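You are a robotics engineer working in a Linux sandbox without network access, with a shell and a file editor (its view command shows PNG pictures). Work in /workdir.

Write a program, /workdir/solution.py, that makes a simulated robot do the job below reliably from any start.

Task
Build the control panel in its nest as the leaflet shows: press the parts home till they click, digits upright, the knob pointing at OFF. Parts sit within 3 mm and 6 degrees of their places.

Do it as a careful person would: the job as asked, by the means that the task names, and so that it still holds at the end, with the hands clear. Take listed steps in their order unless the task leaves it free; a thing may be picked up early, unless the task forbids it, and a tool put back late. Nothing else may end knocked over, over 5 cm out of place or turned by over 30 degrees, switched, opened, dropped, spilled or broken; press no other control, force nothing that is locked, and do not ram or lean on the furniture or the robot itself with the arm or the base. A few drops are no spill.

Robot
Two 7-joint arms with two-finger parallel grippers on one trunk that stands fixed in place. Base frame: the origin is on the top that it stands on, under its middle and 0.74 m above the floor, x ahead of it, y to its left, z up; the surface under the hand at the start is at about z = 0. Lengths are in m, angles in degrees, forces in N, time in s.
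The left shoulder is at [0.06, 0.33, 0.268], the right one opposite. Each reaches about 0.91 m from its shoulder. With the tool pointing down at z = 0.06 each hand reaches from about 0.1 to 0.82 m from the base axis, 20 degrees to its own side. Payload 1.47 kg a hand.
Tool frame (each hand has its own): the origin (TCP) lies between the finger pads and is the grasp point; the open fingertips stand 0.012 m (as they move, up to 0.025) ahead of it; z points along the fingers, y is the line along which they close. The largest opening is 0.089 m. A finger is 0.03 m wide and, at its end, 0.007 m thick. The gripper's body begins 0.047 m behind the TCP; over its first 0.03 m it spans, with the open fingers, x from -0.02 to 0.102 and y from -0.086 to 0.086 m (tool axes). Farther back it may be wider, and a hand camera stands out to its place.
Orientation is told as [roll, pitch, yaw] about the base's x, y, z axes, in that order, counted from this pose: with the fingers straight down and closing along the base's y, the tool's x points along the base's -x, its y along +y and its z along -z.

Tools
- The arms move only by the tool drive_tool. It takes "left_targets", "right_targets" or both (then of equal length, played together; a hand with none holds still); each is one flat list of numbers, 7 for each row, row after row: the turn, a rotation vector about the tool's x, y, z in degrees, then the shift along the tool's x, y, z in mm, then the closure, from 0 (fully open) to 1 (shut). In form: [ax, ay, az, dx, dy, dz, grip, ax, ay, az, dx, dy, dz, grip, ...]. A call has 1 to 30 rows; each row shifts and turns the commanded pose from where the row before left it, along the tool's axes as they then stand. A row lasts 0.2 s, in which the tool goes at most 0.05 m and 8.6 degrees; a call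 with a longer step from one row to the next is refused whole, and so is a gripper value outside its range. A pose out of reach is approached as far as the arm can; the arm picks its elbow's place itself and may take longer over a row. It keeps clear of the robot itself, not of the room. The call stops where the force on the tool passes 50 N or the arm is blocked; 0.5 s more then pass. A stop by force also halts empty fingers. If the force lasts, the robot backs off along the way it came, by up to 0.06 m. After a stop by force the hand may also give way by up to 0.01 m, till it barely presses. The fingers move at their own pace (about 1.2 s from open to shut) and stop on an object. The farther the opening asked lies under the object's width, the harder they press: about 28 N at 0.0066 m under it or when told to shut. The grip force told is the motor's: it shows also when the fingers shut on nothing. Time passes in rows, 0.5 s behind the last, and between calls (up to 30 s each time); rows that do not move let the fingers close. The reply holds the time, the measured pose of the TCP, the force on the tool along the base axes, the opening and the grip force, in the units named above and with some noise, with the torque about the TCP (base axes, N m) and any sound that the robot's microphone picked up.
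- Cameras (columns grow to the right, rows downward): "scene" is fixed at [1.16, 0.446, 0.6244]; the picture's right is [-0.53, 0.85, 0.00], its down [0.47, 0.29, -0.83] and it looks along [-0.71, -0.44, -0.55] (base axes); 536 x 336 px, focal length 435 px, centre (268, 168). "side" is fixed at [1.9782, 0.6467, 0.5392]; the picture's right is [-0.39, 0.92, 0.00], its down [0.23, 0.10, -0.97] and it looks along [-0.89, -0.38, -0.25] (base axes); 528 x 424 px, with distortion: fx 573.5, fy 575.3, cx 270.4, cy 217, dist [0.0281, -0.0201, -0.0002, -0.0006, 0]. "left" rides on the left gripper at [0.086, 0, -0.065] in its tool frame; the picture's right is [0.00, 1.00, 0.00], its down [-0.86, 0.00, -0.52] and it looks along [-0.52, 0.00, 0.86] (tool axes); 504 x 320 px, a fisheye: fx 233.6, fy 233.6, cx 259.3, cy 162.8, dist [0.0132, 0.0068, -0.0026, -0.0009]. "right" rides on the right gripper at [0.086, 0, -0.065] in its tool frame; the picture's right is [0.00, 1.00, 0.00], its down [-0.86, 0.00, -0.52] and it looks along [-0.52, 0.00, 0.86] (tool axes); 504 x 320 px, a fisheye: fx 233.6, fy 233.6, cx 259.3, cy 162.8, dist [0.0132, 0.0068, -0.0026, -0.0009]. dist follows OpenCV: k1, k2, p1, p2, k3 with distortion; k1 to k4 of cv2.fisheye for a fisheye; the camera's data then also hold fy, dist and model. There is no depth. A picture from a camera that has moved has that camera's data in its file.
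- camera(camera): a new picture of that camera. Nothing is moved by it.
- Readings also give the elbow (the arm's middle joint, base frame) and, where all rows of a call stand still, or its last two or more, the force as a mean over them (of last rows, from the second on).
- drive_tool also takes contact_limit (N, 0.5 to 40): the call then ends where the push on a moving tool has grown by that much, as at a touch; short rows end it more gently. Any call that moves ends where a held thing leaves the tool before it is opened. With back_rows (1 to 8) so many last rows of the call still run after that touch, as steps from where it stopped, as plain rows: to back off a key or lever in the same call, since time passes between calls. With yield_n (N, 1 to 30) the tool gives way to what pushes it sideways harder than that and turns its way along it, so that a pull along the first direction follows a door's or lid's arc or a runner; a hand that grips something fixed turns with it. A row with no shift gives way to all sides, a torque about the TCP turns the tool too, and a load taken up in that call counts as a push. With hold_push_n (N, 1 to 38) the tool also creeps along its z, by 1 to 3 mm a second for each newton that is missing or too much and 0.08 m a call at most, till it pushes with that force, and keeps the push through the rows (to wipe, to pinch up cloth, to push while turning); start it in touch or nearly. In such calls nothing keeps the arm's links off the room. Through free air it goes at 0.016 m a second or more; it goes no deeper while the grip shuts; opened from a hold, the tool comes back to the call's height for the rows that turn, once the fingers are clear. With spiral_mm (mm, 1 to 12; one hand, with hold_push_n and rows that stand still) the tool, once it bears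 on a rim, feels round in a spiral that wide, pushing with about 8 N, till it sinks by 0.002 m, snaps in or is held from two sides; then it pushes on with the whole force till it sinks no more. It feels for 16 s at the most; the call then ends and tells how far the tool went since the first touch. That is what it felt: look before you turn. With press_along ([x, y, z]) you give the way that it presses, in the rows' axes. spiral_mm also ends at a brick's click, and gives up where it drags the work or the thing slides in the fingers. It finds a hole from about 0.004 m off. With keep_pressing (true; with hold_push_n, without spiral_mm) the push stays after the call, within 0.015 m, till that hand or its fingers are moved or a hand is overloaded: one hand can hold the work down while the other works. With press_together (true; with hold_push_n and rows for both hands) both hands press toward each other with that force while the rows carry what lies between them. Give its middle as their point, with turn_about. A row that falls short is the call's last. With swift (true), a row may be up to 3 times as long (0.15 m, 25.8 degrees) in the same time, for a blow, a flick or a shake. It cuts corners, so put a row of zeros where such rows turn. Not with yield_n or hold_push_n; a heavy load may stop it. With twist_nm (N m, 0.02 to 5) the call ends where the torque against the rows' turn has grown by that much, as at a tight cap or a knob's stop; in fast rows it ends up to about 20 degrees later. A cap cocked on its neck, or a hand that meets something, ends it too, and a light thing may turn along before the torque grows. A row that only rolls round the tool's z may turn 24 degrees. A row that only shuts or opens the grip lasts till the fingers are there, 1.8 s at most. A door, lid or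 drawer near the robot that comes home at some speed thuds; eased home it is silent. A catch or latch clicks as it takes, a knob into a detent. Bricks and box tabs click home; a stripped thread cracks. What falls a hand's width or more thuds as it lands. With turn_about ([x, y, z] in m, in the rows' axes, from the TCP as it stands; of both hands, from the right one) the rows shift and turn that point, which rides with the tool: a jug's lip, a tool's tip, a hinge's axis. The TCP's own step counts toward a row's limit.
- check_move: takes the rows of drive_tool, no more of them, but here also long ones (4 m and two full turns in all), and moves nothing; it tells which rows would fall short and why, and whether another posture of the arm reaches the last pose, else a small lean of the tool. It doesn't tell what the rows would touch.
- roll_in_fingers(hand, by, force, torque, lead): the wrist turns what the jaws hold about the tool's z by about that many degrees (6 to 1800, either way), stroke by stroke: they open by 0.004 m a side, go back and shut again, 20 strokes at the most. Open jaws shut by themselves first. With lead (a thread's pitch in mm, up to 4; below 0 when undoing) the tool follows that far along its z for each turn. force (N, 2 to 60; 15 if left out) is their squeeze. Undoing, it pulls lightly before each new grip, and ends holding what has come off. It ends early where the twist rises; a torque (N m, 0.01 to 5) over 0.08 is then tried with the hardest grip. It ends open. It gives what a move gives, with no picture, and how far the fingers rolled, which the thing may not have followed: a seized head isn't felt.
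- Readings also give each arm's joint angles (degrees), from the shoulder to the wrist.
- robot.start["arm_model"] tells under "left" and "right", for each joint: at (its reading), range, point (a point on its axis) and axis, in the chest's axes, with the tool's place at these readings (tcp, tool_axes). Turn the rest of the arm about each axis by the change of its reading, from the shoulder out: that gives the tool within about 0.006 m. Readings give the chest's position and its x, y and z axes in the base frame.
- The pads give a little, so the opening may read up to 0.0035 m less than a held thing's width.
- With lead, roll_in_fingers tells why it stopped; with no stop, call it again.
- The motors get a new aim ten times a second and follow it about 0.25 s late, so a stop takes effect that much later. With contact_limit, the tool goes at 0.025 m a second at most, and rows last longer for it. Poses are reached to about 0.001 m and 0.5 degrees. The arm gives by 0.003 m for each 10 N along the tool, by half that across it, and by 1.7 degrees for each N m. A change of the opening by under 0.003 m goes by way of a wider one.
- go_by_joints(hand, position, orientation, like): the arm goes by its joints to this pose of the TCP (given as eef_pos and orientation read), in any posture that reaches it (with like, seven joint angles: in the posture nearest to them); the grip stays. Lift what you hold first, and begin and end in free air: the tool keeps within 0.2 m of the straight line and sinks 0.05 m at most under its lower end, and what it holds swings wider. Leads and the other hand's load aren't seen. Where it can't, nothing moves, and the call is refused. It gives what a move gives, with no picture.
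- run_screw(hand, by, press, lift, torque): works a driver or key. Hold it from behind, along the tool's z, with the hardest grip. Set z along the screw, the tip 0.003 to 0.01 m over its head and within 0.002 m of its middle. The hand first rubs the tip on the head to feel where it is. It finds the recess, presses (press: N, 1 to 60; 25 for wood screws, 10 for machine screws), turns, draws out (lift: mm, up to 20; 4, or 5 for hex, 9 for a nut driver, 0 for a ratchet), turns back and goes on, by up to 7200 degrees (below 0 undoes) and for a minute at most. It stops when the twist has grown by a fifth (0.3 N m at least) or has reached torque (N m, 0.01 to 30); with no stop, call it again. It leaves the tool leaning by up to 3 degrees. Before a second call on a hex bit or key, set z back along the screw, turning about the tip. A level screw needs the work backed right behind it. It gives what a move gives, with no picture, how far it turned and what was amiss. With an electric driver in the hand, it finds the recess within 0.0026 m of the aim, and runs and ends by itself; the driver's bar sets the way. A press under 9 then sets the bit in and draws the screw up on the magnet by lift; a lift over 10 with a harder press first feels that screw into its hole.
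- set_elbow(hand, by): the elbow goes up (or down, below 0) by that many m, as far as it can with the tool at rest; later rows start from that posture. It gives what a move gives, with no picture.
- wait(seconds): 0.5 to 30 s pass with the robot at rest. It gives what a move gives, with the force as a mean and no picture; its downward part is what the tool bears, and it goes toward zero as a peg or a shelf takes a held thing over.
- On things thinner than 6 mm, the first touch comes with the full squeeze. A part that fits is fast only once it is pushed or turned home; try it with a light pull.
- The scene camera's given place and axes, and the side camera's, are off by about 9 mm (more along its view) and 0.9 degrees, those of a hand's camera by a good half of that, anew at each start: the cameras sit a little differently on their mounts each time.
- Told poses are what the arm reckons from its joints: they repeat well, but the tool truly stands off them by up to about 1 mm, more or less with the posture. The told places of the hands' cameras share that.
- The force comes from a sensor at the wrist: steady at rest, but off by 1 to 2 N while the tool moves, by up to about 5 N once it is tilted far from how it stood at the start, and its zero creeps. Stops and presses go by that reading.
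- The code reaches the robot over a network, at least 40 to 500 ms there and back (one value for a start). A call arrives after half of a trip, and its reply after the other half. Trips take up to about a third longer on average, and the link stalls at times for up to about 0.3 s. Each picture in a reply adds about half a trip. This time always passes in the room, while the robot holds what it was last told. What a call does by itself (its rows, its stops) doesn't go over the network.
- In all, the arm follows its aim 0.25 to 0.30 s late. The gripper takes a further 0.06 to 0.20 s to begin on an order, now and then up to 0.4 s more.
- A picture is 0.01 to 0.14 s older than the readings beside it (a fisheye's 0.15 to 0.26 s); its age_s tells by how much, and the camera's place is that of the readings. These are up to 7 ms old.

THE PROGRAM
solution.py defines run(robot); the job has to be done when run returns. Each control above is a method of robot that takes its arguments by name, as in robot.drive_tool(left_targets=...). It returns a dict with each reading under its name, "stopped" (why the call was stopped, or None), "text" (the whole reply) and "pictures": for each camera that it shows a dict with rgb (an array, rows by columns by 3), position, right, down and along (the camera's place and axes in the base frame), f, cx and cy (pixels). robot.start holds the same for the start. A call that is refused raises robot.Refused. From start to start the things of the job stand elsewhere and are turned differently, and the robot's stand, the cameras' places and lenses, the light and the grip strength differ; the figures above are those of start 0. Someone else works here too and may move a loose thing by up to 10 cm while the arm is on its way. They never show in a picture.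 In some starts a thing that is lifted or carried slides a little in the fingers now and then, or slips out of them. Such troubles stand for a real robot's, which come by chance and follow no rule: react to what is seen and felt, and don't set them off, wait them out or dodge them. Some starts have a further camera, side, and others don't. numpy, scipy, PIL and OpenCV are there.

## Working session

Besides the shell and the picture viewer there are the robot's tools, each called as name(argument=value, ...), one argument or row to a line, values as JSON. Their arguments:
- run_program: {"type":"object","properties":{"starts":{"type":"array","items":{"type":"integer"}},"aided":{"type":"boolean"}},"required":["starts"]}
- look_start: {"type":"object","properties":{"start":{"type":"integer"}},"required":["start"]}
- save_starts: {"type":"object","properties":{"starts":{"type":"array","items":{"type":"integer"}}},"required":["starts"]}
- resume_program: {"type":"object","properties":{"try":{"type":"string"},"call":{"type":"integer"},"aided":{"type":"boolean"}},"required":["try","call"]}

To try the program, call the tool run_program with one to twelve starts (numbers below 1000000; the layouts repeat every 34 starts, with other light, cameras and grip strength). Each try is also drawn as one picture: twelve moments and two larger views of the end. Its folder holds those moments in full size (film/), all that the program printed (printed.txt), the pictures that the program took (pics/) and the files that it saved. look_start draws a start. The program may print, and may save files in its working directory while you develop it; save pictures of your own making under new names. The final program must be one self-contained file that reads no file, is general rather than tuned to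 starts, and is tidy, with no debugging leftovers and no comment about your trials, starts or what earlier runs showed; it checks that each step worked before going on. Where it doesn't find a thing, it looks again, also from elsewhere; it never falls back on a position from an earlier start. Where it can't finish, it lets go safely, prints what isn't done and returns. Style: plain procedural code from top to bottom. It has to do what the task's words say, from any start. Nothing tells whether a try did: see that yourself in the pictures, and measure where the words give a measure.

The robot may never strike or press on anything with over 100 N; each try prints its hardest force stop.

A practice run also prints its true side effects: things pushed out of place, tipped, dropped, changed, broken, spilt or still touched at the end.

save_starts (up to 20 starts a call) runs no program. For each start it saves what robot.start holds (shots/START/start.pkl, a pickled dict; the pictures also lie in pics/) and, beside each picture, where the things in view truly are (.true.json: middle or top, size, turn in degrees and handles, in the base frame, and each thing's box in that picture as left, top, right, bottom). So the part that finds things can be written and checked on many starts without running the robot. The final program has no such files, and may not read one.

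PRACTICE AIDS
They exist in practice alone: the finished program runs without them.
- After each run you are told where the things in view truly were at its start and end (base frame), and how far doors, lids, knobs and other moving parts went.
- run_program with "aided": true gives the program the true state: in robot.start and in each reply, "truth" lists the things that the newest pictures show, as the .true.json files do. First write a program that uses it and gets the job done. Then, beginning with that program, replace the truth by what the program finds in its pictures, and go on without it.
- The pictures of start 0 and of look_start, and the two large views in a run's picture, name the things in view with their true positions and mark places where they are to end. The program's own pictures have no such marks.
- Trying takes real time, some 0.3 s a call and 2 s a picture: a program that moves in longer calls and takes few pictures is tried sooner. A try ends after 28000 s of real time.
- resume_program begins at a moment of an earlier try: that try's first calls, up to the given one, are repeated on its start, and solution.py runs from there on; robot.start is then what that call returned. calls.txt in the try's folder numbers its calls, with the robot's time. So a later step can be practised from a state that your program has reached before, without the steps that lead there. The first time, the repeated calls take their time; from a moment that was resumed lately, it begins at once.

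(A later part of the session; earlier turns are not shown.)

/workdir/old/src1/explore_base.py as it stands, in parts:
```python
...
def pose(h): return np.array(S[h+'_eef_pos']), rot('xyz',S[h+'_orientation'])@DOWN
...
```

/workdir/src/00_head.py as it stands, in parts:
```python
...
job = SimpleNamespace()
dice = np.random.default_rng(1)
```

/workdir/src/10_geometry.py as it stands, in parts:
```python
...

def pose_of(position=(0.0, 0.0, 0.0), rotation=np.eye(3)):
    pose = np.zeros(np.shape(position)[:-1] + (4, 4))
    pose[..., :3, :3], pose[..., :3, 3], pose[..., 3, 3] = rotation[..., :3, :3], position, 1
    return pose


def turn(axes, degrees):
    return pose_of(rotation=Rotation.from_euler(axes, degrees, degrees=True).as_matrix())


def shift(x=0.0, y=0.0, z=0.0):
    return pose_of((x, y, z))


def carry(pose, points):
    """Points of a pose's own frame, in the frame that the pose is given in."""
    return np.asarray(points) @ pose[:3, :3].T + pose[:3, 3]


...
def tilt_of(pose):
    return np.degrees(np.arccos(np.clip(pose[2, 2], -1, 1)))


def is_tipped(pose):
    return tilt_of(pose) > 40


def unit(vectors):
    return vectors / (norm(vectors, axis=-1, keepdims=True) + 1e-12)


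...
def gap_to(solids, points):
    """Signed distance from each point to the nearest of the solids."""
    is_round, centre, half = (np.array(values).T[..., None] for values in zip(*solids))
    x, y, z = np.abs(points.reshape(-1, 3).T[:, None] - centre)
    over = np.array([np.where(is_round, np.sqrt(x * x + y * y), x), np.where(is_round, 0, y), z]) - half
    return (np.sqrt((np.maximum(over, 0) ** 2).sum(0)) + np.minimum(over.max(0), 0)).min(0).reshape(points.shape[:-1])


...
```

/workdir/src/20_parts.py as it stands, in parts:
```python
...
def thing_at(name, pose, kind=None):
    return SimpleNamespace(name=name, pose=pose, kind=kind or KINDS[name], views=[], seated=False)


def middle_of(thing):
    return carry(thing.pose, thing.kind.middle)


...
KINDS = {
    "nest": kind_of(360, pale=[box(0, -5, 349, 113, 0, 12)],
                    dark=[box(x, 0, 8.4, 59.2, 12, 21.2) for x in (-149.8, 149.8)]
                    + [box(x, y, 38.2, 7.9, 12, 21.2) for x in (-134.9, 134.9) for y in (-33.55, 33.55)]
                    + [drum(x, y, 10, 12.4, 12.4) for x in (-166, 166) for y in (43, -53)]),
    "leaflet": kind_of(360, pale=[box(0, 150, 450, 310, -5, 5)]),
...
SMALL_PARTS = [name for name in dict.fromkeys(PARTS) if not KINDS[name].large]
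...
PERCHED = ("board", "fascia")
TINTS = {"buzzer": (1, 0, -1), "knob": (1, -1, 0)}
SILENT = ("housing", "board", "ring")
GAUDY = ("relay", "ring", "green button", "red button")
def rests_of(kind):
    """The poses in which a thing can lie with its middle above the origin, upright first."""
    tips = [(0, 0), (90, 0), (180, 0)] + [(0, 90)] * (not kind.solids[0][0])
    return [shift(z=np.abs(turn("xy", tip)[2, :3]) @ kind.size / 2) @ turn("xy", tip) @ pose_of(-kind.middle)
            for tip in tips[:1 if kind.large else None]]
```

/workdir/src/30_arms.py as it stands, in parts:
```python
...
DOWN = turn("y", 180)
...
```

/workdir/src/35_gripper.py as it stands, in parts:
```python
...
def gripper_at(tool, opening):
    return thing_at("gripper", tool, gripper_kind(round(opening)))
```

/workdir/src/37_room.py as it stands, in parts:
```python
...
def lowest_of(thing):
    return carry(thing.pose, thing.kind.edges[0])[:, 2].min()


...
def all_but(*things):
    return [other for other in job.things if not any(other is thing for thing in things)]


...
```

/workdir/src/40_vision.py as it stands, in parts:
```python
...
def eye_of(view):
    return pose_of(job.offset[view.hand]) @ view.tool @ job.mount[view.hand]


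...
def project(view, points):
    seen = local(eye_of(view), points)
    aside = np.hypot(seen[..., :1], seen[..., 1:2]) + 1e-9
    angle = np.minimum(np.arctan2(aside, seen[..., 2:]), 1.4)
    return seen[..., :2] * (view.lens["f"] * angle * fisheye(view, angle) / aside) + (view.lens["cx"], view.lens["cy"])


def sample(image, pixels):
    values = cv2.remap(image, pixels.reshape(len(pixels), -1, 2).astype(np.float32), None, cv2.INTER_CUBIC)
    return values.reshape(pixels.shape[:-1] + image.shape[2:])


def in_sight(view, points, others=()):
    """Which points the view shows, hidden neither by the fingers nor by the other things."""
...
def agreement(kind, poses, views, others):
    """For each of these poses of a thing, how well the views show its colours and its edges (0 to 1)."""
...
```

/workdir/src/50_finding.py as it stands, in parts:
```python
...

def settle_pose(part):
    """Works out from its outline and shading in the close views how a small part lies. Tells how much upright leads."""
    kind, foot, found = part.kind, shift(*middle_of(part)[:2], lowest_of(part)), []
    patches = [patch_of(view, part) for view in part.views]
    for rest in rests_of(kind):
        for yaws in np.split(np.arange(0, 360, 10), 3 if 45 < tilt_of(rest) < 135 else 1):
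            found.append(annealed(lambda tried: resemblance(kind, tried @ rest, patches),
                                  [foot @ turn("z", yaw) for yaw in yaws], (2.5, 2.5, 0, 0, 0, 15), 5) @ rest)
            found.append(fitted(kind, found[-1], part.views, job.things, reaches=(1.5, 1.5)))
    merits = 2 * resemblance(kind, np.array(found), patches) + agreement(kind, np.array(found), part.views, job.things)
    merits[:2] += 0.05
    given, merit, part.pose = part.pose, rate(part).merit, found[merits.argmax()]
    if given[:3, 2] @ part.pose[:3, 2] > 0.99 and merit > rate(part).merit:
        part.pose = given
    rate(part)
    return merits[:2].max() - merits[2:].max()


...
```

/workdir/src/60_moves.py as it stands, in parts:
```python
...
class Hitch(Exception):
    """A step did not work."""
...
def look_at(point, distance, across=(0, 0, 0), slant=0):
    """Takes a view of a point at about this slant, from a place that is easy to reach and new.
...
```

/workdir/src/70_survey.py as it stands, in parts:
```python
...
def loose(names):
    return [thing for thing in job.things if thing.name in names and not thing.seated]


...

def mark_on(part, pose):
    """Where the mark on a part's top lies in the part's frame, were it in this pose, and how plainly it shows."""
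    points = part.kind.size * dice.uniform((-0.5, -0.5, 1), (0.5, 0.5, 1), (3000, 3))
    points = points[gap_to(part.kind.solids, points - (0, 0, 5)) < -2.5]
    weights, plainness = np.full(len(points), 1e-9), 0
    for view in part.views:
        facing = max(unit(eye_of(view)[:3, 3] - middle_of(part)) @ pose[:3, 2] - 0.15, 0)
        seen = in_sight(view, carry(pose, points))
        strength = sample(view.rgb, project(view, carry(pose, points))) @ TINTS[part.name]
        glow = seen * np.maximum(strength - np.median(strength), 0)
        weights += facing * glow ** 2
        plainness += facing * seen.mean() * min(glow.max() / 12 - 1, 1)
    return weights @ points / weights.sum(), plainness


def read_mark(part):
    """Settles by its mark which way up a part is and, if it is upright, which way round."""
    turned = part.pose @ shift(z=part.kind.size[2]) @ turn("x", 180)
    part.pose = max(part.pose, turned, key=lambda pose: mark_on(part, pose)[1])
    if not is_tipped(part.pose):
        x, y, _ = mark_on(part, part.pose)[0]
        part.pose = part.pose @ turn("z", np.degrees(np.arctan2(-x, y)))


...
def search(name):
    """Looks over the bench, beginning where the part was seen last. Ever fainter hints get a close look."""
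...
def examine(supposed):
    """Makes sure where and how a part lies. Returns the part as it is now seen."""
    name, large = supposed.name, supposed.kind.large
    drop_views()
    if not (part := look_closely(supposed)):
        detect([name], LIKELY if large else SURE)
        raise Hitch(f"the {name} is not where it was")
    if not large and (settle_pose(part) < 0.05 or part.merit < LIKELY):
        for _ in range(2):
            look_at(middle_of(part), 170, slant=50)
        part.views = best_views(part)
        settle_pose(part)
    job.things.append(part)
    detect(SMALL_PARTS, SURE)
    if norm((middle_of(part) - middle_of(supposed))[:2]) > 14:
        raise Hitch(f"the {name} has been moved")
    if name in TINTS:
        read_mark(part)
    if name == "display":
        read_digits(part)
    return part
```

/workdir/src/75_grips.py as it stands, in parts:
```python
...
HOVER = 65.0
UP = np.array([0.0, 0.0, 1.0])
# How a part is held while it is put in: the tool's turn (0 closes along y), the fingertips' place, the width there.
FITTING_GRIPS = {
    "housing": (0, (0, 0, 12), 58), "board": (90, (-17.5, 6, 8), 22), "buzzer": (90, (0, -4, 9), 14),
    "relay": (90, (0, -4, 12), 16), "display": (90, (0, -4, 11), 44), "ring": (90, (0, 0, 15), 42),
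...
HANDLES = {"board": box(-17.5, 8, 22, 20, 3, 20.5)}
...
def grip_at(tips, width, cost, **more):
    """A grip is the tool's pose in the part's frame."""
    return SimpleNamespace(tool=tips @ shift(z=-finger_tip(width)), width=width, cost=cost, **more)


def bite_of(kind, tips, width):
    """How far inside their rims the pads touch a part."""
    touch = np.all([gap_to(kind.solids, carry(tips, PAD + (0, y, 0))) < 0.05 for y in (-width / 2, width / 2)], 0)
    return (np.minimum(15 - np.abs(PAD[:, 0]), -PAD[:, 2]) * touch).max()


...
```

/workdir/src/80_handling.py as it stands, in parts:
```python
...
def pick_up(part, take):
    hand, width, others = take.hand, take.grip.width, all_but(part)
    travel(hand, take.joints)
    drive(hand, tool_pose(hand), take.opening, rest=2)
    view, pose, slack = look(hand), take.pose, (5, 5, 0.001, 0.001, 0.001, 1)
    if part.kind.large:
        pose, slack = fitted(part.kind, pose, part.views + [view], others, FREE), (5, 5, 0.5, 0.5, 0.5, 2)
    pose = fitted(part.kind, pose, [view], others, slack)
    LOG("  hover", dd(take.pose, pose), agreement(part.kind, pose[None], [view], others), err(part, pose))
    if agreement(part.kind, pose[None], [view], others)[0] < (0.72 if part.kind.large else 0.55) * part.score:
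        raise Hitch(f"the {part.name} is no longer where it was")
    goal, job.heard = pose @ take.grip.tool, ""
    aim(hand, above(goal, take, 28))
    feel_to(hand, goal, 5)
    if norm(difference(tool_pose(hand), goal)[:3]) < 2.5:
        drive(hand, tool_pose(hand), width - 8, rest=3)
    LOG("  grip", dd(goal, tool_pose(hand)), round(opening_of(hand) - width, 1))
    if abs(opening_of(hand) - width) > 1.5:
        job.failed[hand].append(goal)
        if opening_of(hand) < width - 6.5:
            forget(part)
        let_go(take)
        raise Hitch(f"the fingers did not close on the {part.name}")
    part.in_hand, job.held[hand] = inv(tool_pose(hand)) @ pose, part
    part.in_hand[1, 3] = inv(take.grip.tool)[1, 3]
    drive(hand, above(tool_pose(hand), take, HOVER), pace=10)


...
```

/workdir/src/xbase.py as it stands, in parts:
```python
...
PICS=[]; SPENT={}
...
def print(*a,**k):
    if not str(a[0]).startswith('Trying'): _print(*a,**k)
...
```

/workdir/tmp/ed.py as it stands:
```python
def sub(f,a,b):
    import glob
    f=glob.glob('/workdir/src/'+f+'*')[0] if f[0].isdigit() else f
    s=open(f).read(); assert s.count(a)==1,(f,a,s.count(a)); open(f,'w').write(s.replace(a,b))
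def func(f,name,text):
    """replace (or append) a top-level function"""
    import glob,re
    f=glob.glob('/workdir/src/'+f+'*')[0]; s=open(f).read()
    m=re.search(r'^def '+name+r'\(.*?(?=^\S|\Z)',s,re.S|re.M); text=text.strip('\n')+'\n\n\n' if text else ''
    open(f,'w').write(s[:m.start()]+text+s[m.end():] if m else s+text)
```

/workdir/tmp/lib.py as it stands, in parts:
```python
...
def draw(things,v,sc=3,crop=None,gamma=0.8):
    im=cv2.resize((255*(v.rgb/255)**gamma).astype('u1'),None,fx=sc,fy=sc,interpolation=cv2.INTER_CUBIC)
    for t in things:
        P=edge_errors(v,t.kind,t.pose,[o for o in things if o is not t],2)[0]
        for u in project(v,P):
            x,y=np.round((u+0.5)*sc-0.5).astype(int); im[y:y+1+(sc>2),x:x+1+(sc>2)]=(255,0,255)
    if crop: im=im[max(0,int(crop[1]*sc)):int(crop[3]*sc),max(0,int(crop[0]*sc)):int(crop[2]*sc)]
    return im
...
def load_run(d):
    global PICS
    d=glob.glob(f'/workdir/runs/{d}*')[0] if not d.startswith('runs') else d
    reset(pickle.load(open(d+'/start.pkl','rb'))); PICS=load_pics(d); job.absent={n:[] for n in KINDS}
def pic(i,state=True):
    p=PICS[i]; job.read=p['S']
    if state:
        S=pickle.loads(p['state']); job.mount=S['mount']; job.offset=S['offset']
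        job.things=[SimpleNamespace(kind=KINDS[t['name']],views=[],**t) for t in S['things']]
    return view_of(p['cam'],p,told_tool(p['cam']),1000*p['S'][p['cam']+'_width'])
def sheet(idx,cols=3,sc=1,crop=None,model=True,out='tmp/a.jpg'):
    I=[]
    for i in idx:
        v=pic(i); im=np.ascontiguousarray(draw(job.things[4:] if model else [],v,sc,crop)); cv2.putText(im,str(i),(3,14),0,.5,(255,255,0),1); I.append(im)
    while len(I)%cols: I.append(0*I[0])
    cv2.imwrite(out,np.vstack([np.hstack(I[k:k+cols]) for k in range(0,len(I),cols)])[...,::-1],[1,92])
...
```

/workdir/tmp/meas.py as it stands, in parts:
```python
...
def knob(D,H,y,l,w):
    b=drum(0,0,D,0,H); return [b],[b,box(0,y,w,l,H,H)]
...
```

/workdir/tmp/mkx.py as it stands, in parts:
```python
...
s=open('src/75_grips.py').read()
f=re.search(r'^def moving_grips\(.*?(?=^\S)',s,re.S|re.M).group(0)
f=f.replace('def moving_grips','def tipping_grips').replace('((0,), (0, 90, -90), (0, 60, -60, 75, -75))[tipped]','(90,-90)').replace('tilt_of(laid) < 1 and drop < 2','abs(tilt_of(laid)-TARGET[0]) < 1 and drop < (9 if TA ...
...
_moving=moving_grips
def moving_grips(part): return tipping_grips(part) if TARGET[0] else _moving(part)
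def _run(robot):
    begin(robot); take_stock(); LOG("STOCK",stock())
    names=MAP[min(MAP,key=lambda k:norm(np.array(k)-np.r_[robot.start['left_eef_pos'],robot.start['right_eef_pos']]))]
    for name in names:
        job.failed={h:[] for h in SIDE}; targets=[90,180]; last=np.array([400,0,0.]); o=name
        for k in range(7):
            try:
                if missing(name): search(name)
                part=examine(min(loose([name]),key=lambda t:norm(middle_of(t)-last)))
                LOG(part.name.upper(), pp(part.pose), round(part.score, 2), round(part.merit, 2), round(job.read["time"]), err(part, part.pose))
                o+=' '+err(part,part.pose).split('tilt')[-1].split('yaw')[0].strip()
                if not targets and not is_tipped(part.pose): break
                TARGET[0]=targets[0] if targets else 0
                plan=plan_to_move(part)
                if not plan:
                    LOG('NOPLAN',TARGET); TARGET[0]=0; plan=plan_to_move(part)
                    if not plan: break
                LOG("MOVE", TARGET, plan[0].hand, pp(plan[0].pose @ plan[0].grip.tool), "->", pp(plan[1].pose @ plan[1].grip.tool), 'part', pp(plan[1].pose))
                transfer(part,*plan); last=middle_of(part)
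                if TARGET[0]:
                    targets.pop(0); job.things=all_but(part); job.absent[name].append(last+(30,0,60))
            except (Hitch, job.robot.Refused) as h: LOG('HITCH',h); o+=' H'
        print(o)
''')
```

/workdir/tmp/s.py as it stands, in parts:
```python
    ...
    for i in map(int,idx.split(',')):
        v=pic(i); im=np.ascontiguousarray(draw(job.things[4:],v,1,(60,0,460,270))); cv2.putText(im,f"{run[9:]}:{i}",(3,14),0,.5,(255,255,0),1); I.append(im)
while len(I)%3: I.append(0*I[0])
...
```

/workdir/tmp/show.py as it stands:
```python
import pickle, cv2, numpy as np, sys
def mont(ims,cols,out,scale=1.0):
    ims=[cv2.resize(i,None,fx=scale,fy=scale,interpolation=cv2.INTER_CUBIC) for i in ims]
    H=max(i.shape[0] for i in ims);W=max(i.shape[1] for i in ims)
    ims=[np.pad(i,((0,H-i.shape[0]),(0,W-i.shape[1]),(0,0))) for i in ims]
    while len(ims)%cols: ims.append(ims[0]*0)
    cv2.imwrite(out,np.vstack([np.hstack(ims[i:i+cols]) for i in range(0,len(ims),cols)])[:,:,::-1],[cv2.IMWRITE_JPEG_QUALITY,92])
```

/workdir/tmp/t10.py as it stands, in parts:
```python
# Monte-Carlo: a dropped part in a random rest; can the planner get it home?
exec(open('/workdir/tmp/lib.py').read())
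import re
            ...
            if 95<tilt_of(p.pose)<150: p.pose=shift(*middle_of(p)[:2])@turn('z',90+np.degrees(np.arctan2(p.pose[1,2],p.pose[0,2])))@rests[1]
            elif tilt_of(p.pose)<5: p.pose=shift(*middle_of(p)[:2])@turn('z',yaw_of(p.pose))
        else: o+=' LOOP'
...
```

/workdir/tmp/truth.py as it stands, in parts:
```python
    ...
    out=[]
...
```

```bash
cd /workdir; cat > tmp/zz.py <<'EOF'
# zz.py run:i,i:x,y,z ... -> raw crops
exec(open('tmp/lib.py').read()); I=[]; h=int(os.environ.get('H',30))
for spec in sys.argv[1:]:
    run,idx,P=spec.split(':'); load_run(run); P=np.array(eval(P),float)
    for i in map(int,idx.split(',')):
        v=pic(i); x,y=project(v,P[None])[0].round().astype(int); x=np.clip(x,h,504-h); y=np.clip(y,h,320-h)
        im=np.ascontiguousarray(draw([],v,180//(2*h),(x-h,y-h,x+h,y+h))); cv2.putText(im,f"{run[9:]}:{i}",(3,14),0,.45,(255,255,0),1); I.append(im)
while len(I)%6: I.append(0*I[0])
cv2.imwrite('tmp/a.jpg',np.vstack([np.hstack(I[k:k+6]) for k in range(0,len(I),6)])[...,::-1],[1,92])
EOF
python tmp/zz.py 042_start6:37,38:725,241,9 042_start6:55,56,57,58:462,-105,9 042_start6:17,18:560,209,13 042_start6:35,36:312,206,13 042_start4:81,82:277,-222,10
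```

```text
(no output)
```

View /workdir/tmp/a.jpg

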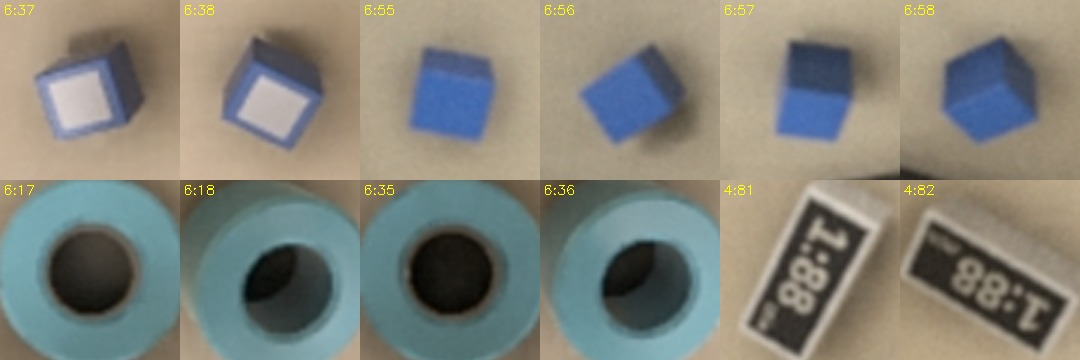

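```bash
cd /workdir; cat > tmp/e.py <<'EOF'
from ed import *
sub('20','TINTS = {"buzzer": (1, 0, -1), "knob": (1, -1, 0)}\n','''# Weights of red, green and blue that bring out the mark on a part's top.
TINTS = {"buzzer": (1, 0, -1), "relay": (1, 0, -0.75), "display": (0.1, 0.1, 0.1), "knob": (1, -1, 0)}
''')
func('70','mark_on','')
func('70','read_mark','''
def read_mark(knob):
    """Settles by its stroke which way round the knob is."""
    x, y, _ = mark_on(knob, knob.pose)[0]
    knob.pose = knob.pose @ turn("z", np.degrees(np.arctan2(-x, y)))
''')
sub('70','''    if name in TINTS:
        read_mark(part)''','''    if name == "knob" and not is_tipped(part.pose):
        read_mark(part)''')
sub('50','def settle_pose(part):','''def mark_on(part, pose):
    """Where the mark on a part's top lies in the part's frame, were it in this pose, and how plainly it shows."""
    points = part.kind.size * dice.uniform((-0.5, -0.5, 1), (0.5, 0.5, 1), (3000, 3))
    points = points[gap_to(part.kind.solids, points - (0, 0, 5)) < -2.5]
    weights, plainness = np.full(len(points), 1e-9), 0
    for view in part.views:
        facing = max(unit(eye_of(view)[:3, 3] - middle_of(part)) @ pose[:3, 2] - 0.15, 0)
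        seen = in_sight(view, carry(pose, points), all_but(part))
        strength = sample(view.rgb, project(view, carry(pose, points))) @ TINTS[part.name]
        glow = seen * np.maximum(strength - (0 if part.name == "relay" else np.median(strength)), 0)
        weights += facing * glow ** 2
        plainness += facing * seen.mean() * min(glow.max() / 12 - 1, 1)
    return weights @ points / weights.sum(), plainness


def settle_pose(part):''')
sub('50','from its outline and shading in the close views','from its outline, shading and mark in the close views')
sub('50','3 if 45 < tilt_of(rest) < 135 else 1','4 if 45 < tilt_of(rest) < 135 else 1')
sub('50','''    merits[:2] += 0.05
''','''    merits[:2] += 0.05
    if part.name in TINTS:
        merits += [0.3 * mark_on(part, pose)[1] for pose in found]
''')
func('75','moving_grips','''
def moving_grips(part):
    """Grips for laying a part elsewhere, each with the pose it is laid in.

    A part on its side is stood up. An upturned one is turned so far that it comes to lie on its side.
    """
    kind, axis, tipped = part.kind, np.abs(part.pose[2, :3]).argmax(), round(tilt_of(part.pose) / 90)
    _, centre, half = HANDLES.get(part.name, (False, kind.middle, kind.size / 2))
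    up, side = np.eye(3)[axis] * np.sign(part.pose[2, axis]), np.eye(3)[axis - 1]
    foot = pose_of(centre - half[axis] * up, np.c_[np.cross(side, up), side, up])
    spins = [foot @ turn("z", spin) @ inv(foot) for spin in range(0, 90, 15 if kind.solids[0][0] and axis == 2 else 90)]
    grips = []
    offsets = range(-60, 61, 20) if half[0] > 100 else range(-12, 13, 2) if tipped else (-10, -8, -4, 0, 4, 8, 10)
    for yaw, tilt, offset, height in product(range(0, 360, 90), range(-60, 61, 15), offsets, (1.3, 3, 6, 10)):
        width, length = 2 * half[[axis - 1 - yaw // 90 % 2, axis - 2 + yaw // 90 % 2]]
        leaning = turn("yz", (tilt, yaw))
        rise = height + 15 * abs(leaning[2, 0]) - offset * leaning[2, 0]
        tips = foot @ shift(z=rise) @ leaning @ shift(offset) @ DOWN
        if width > 70 or (bite := bite_of(kind, tips, width)) < 3 + bool(tipped):
            continue
        most_tilt = 76 + np.degrees(np.arctan(kind.size[2] / length)) if tipped == 2 else 1
        for flip in (0, 90, -90, 75, -75, 60, -60)[:(1, 3, 7)[tipped]]:
            laid = turn("y", tilt + flip) @ DOWN @ inv(tips)
            under = lowest_of(thing_at(part.name, laid))
            drop = max(under + 1 + 15 * abs(np.sin(np.radians(tilt + flip))), 0) * bool(flip)
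            if abs(tilt + flip) > 60 or flip and (tilt_of(laid) > most_tilt or drop >= (2 if abs(flip) == 90 else 9)):
                continue
            laid = shift(*-carry(laid, kind.middle)[:2], drop - under) @ laid
            cost = (abs(tilt) / 15 + abs(offset) / 8 + 20 / bite + 5 * (bite < 4) + 2 / height + drop / 2
                    + 30 * (tipped and not flip))
            if lowest_of(gripper_at(laid @ grip_at(tips, width, cost).tool, width)) > 0.8:
                grips += [grip_at(spin @ tips, width, cost, laid=laid @ inv(spin)) for spin in spins]
    return grips
''')
sub('80','''    if agreement(part.kind, pose[None], [view], others)[0] < (0.72 if part.kind.large else 0.55) * part.score:
        raise Hitch(f"the {part.name} is no longer where it was")
    goal, job.heard = pose @ take.grip.tool, ""
''','''    goal, job.heard = pose @ take.grip.tool, ""
    found_again = any(norm(failed[:3, 3] - goal[:3, 3]) < 15 for failed in job.failed[hand])
    least = (0.3 if found_again else 0.72 if part.kind.large else 0.55) * part.score
    if agreement(part.kind, pose[None], [view], others)[0] < least:
        job.failed[hand].append(goal)
        raise Hitch(f"the {part.name} is no longer where it was")
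''')
EOF
PYTHONPATH=tmp python tmp/e.py
cat > tmp/t11.py <<'EOF'
exec(open('/workdir/tmp/lib.py').read())
import re
runs=(sorted(glob.glob('runs/042*/log.txt'))+sorted(glob.glob('runs/04[01]*/log.txt')))[int(sys.argv[1])::2]
for f in runs:
    load_run(f[:-8]); o=f[5:-8]; n=0
    for l in open(f):
        m=re.match(r'\d+/(\d+) (RELAY|DISPLAY|KNOB|BUZZER) ',l)
        if not m: continue
        i,name=int(m.group(1)),m.group(2).lower(); n+=1
        if n>9 and '117' in f: break
        P=np.array(re.search(r'\[(.*?)\]',l).group(1).split(),float)
        if i<len(PICS): pic(i); ref=min(loose([name]),key=lambda t:norm(t.pose[:3,3]-P)).pose
        else: ref=shift(*P)@turn('z',float(l.split('yaw')[1].split()[0]))
        if tilt_of(ref)<5 and float(l.split('tilt')[1].split()[0])>5: continue
        V=[pic(k) for k in range(i-4,i)]
        four=not any(norm(t.pose[:2,3]-P[:2])<30 for t in loose([name]))
        job.things=[t for t in job.things if not(t.name==name and norm(t.pose[:2,3]-P[:2])<30)]
        part=thing_at(name,ref); part.views=job.views=V if four else V[2:]
        lead=settle_pose(part)
        same=ref[:3,2]@part.pose[:3,2]>0.9
        o+=f" | {name[0]}{tilt_of(ref):.0f}"+(f" {lead:.1f}" if same else f" CHANGED@{i} {tilt_of(part.pose):.0f} ang {np.degrees(np.arccos(ref[:3,2]@part.pose[:3,2]*.999)):.0f} old {mark_on(part,ref)[1]:.1f}")+f" m{mark_on(part,part.pose)[1]:.1f}"
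    print(o,flush=True)
EOF
(python tmp/t11.py 0 > tmp/o0 2>&1 & python tmp/t11.py 1 > tmp/o1 2>&1; wait); cat tmp/o0 tmp/o1
```

```text
042_start1 | d0 1.0 m1.6 | d90 CHANGED@29 90 ang 90 old 0.0 m0.0 | d180 -0.8 m0.0 | d180 -0.8 m0.0 | d180 -0.8 m0.0
042_start13 | r0 0.9 m1.6 | r90 -0.8 m0.0 | r180 CHANGED@39 90 ang 90 old 0.0 m0.2 | r90 CHANGED@45 90 ang 177 old -0.4 m0.0 | r90 CHANGED@51 180 ang 90 old 0.0 m0.0 | r90 -1.5 m1.3 | r0 0.9 m1.5 | k0 1.3 m1.5 | k90 -0.8 m1.1 | k180 -0.4 m0.0 | k180 -0.5 m0.0 | k180 -0.6 m0.0
042_start3 | r0 0.9 m1.6 | r90 -0.9 m0.0 | r180 -0.8 m0.0 | r90 -0.9 m0.3 | r0 0.9 m1.5
042_start5 | b0 0.8 m1.6 | b90 CHANGED@29 90 ang 177 old -0.0 m-0.0 | b0 0.7 m1.5 | k0 1.1 m1.5 | k0 1.2 m1.6 | k0 1.1 m1.6 | k0 1.1 m1.6 | k0 1.2 m1.6 | k0 1.2 m1.6 | k0 0.7 m1.6
042_start7 | k0 1.1 m1.6 | k90 -1.0 m0.4 | k0 0.9 m1.6 | k0 0.7 m1.6 | k0 0.8 m1.6 | k0 1.0 m1.6 | k0 0.9 m1.6
040_start47 | b0 0.7 m1.6 | b0 0.8 m1.6 | r0 0.9 m1.5 | r0 0.8 m1.5 | r0 0.7 m1.5 | r0 0.9 m1.5 | d0 0.8 m1.5 | d0 1.1 m1.6 | k0 1.3 m1.6
040_start63 | b0 0.7 m1.6 | b0 0.7 m1.5 | r0 0.8 m1.5 | r0 0.8 m1.5 | d0 0.8 m1.5 | d0 0.9 m1.6 | d0 1.0 m1.6 | k0 1.3 m1.6
040_start65 | b0 0.7 m1.6 | r0 1.0 m1.6 | r0 0.9 m1.6 | r0 1.0 m1.6 | d0 0.8 m1.1 | k0 1.1 m1.6
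040_start68 | b0 0.6 m1.6 | b0 0.7 m1.6 | r0 0.8 m1.5 | r0 0.8 m1.5 | d0 0.8 m1.5 | k0 1.0 m1.5 | k0 1.1 m1.5
041_start110 | b0 0.6 m1.5 | r0 0.8 m1.5 | r0 0.8 m1.6 | r0 0.8 m1.5 | d0 0.8 m1.5 | d0 0.9 m1.6 | k0 0.9 m1.5
041_start113 | b0 0.7 m1.6 | r0 0.9 m1.5 | r0 0.9 m1.5 | r0 0.9 m1.5 | d0 0.9 m1.5 | d0 0.9 m1.5 | k0 1.0 m1.6 | k0 1.1 m1.5
041_start117 | b0 0.8 m1.6 | b180 -0.5 m0.0 | b90 -0.6 m0.7 | b90 -0.5 m0.7 | b90 CHANGED@64 0 ang 90 old 0.2 m1.6 | b90 CHANGED@70 0 ang 90 old 0.0 m2.3 | b90 -0.1 m0.1 | b90 CHANGED@85 0 ang 90 old 0.0 m2.2 | b90 -0.2 m0.1
041_start123 | b0 0.7 m1.6 | b0 0.7 m1.5 | r0 0.9 m1.5 | r0 0.9 m1.5 | d0 1.0 m1.5 | k0 1.1 m1.7
041_start135 | b0 0.8 m1.6 | b0 0.7 m1.6 | r0 0.9 m1.6 | r0 0.9 m1.6 | d0 1.0 m1.6
042_start12 | d0 0.9 m1.6 | d90 -1.6 m0.0 | d180 -0.7 m0.0 | d180 -0.9 m0.0 | d180 -1.0 m0.0 | b0 0.7 m1.5 | b90 CHANGED@73 0 ang 90 old 0.0 m1.7 | b0 0.7 m1.5 | b0 0.7 m1.5 | b0 0.7 m1.5 | b0 0.7 m1.5 | b0 0.7 m1.5
042_start2 | k0 1.0 m1.6 | k90 -0.1 m0.4 | k180 -0.5 m0.0 | k180 -0.4 m0.0 | k180 -0.4 m0.0 | b0 0.7 m1.5 | b90 CHANGED@71 0 ang 90 old 0.0 m1.2 | b0 0.6 m1.5 | b0 0.7 m1.5 | b0 0.7 m1.5 | b0 0.7 m1.5 | b0 0.7 m1.5
042_start4 | d0 1.0 m1.5 | d90 CHANGED@75 90 ang 91 old -0.4 m0.0 | d0 1.0 m1.5
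042_start6 | r0 0.7 m1.5 | r90 CHANGED@49 90 ang 91 old 0.3 m0.8 | r0 CHANGED@59 180 ang 177 old -2.6 m0.0
040_start43 | b0 0.7 m1.6 | b0 0.6 m1.5 | b0 0.6 m1.5 | r0 0.8 m1.5 | r0 0.7 m1.5 | r0 0.7 m1.5 | d0 0.9 m1.5 | k0 1.2 m1.6
040_start62 | b0 0.7 m1.5 | r0 1.0 m1.6 | r0 0.9 m1.5 | r0 0.9 m1.5 | d0 0.9 m1.5 | d0 0.9 m1.5 | k0 1.2 m1.6
040_start64 | b0 0.7 m1.5 | r0 1.0 m1.6 | r0 1.0 m1.6 | d0 1.0 m1.6 | k0 0.7 m1.6 | k0 0.9 m1.6
040_start66 | b0 0.7 m1.6 | r0 0.8 m1.5 | r0 0.8 m1.5 | r0 0.7 m1.5 | d0 0.7 m1.5 | d0 1.0 m1.6 | k0 1.2 m1.6
040_start91 | b0 0.7 m1.6 | b0 0.7 m1.5 | r0 0.8 m1.5 | r0 0.8 m1.5 | r0 0.8 m1.5 | d0 0.9 m1.5 | k0 0.9 m1.6
041_start112 | b0 0.6 m1.5 | r0 0.8 m1.5 | r0 1.1 m1.7 | r0 0.8 m1.5 | r0 1.0 m1.5 | d0 0.9 m1.5 | d0 0.9 m1.5 | k0 1.2 m1.6
041_start116 | b0 0.7 m1.6 | r0 0.8 m1.5 | r0 0.8 m1.5 | d0 0.9 m1.5 | k0 1.4 m1.5
041_start118 | b0 0.7 m1.5 | r0 0.9 m1.6 | r0 0.9 m1.6 | r0 0.9 m1.6 | r0 0.8 m1.5 | d0 1.1 m1.5 | k0 1.4 m1.6
041_start128 | b0 0.6 m1.6 | b0 0.7 m1.5 | r0 0.8 m1.5 | r0 0.8 m1.6 | r0 0.7 m1.5 | r0 0.8 m1.5 | r0 0.8 m1.5 | d0 0.9 m1.5 | d0 0.9 m1.4 | k0 0.9 m1.6
```

```bash
cd /workdir; cat > tmp/e.py <<'EOF'
from ed import *
sub('50','merits += [0.3 * mark_on(part, pose)[1] for pose in found]','merits += [0.4 * min(mark_on(part, pose)[1], 0.2) for pose in found]')
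sub('70','''            look_at(middle_of(part), 170, slant=50)
''','''            look_at(middle_of(part), 170, np.cross(UP, part.pose[:3, 2]) * (name in TINTS), slant=50)
''')
sub('75','UP = np.array([0.0, 0.0, 1.0])\n','')
sub('10','def pose_of(','UP = np.array([0.0, 0.0, 1.0])\n\n\ndef pose_of(')
sub('tmp/t11.py',"sorted(glob.glob('runs/04[01]*/log.txt'))","glob.glob('runs/041_start117/log.txt')")
sub('tmp/t10.py','elif tilt_of(p.pose)<5','elif 85<tilt_of(p.pose)<95: p.pose=shift(z=-lowest_of(p))@p.pose\n            elif tilt_of(p.pose)<5')
EOF
PYTHONPATH=tmp python tmp/e.py
(python tmp/t11.py 0 > tmp/o0 2>&1 & python tmp/t11.py 1 > tmp/o1 2>&1; wait); cat tmp/o0 tmp/o1 | sed -E 's/ \| [bdrk]0 [0-9.]+ m[0-9.]+//g'
cat > tmp/t8.py <<'EOF'
exec(open('/workdir/tmp/lib.py').read())
for n in SMALL_PARTS:
    o=n
    for rest in rests_of(KINDS[n])[1:]:
        by={}
        for g in moving_grips(thing_at(n,shift(307,-17)@rest)): by.setdefault(round(tilt_of(g.laid)),[]).append(g.cost)
        o+=f" || {tilt_of(rest):.0f}: "+' '.join(f"{k}:{len(x)}@{min(x):.0f}" for k,x in sorted(by.items()))
    print(o)
EOF
python tmp/t8.py
```

```text
042_start1 | d90 CHANGED@29 90 ang 90 old 0.0 m0.0 | d180 -0.9 m0.0 | d180 -0.9 m0.0 | d180 -0.9 m0.0
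042_start13 | r90 -1.0 m0.0 | r180 CHANGED@39 90 ang 90 old 0.0 m0.2 | r90 CHANGED@45 90 ang 177 old -0.4 m0.0 | r90 CHANGED@51 180 ang 90 old 0.0 m0.0 | r90 -1.4 m1.3 | k90 -0.6 m1.1 | k180 -0.5 m0.0 | k180 -0.7 m0.0 | k180 -0.7 m0.0
042_start3 | r90 -1.1 m0.0 | r180 -1.0 m0.0 | r90 -1.2 m0.3
042_start5 | b90 CHANGED@29 90 ang 177 old -0.0 m-0.0
042_start7 | k90 -1.0 m0.4
042_start12 | d90 -1.7 m0.0 | d180 -0.8 m0.0 | d180 -1.1 m0.0 | d180 -1.1 m0.0 | b90 -0.3 m0.0
042_start2 | k90 -0.6 m0.4 | k180 -0.6 m0.0 | k180 -0.6 m0.0 | k180 -0.6 m0.0 | b90 -0.3 m0.0
042_start4 | d90 CHANGED@75 90 ang 89 old -0.4 m0.0
042_start6 | r90 -1.3 m0.3 | r0 CHANGED@59 180 ang 177 old -2.6 m0.0
041_start117 | b180 -0.7 m0.0 | b90 -0.5 m0.7 | b90 -0.4 m0.7 | b90 -0.4 m0.2 | b90 -0.4 m0.0 | b90 -0.5 m0.1 | b90 -0.3 m0.0 | b90 -0.3 m0.1
buzzer || 90: 0:6@11 90:498@32 || 180: 90:24@10 105:2112@5 120:3954@3 180:4872@32
relay || 90: 0:76@6 90:1282@32 || 180: 90:238@6 105:882@4 120:610@3 180:1234@32 || 90: 0:55@7 90:1186@32
display || 90: 0:112@5 90:1426@32 || 180: 90:656@4 105:556@3 120:756@2 180:1426@32 || 90: 0:128@4 90:1456@32
ring || 90: 0:168@4 90:1404@32 || 180: 90:3456@4 105:5904@3 180:7488@32
grey button || 90: 0:6@11 90:318@33 || 180: 105:360@8 120:1272@5 180:2064@33
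green button || 90: 0:6@10 90:370@33 || 180: 105:408@8 120:1296@4 180:2064@33
red button || 90: 0:6@11 90:318@33 || 180: 105:360@8 120:1272@5 180:2064@33
window || 90: 0:61@6 90:1395@32 || 180: 90:54@9 180:362@36 || 90: 0:76@6 90:1420@32
knob || 90: 0:107@5 90:1416@32 || 180: 90:1848@5 105:4008@3 180:6288@32
```

```bash
cd /workdir; wc -l src/*; cat tmp/mk.sh; cat tmp/final.py
```

```text
   20 src/00_head.py
  138 src/10_geometry.py
  101 src/20_parts.py
   73 src/30_arms.py
   19 src/35_gripper.py
   70 src/37_room.py
  227 src/40_vision.py
  200 src/50_finding.py
  181 src/60_moves.py
  186 src/70_survey.py
  170 src/75_grips.py
  263 src/80_handling.py
   56 src/xbase.py
 1704 total
#!/bin/bash
cat src/[0-9]*.py src/xbase.py $1 > solution.py
python -c "import solution"
import glob,ast,re,builtins
s=''.join(open(f).read() for f in sorted(glob.glob('/workdir/src/[0-9]*.py')))
s='\n'.join(l for l in s.split('\n') if 'LOG(' not in l and l.strip()!='before = base.pose').rstrip('\n')+'\n'
open('/workdir/solution.py','w').write(s)
T=ast.parse(s)
loads=[n.id for n in ast.walk(T) if isinstance(n,ast.Name) and isinstance(n.ctx,ast.Load)]
for n in T.body:
    names=[]
    if isinstance(n,(ast.FunctionDef,ast.ClassDef)): names=[n.name]
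    elif isinstance(n,(ast.Import,ast.ImportFrom)): names=[a.asname or a.name for a in n.names]
    elif isinstance(n,ast.Assign): names=[m.id for t in n.targets for m in ast.walk(t) if isinstance(m,ast.Name) and isinstance(m.ctx,ast.Store)]
    for x in names:
        if x not in loads: print('unused',x)
    if isinstance(n,ast.FunctionDef):
        L={m.id for m in ast.walk(n) if isinstance(m,ast.Name) and isinstance(m.ctx,ast.Load)}
        S={m.id for m in ast.walk(n) if isinstance(m,ast.Name) and isinstance(m.ctx,ast.Store)}|{a.arg for a in n.args.args}
        if S-L-{'_'}: print(n.name,'unused locals',S-L-{'_'})
print(len(s.split('\n')),'lines; longest',max(map(len,s.split('\n'))),'; over 120:',sum(len(l)>120 for l in s.split('\n')), len(s),'chars')
print('blank runs',len(re.findall(r'\n{4,}',s)), 'open(' in s)
```

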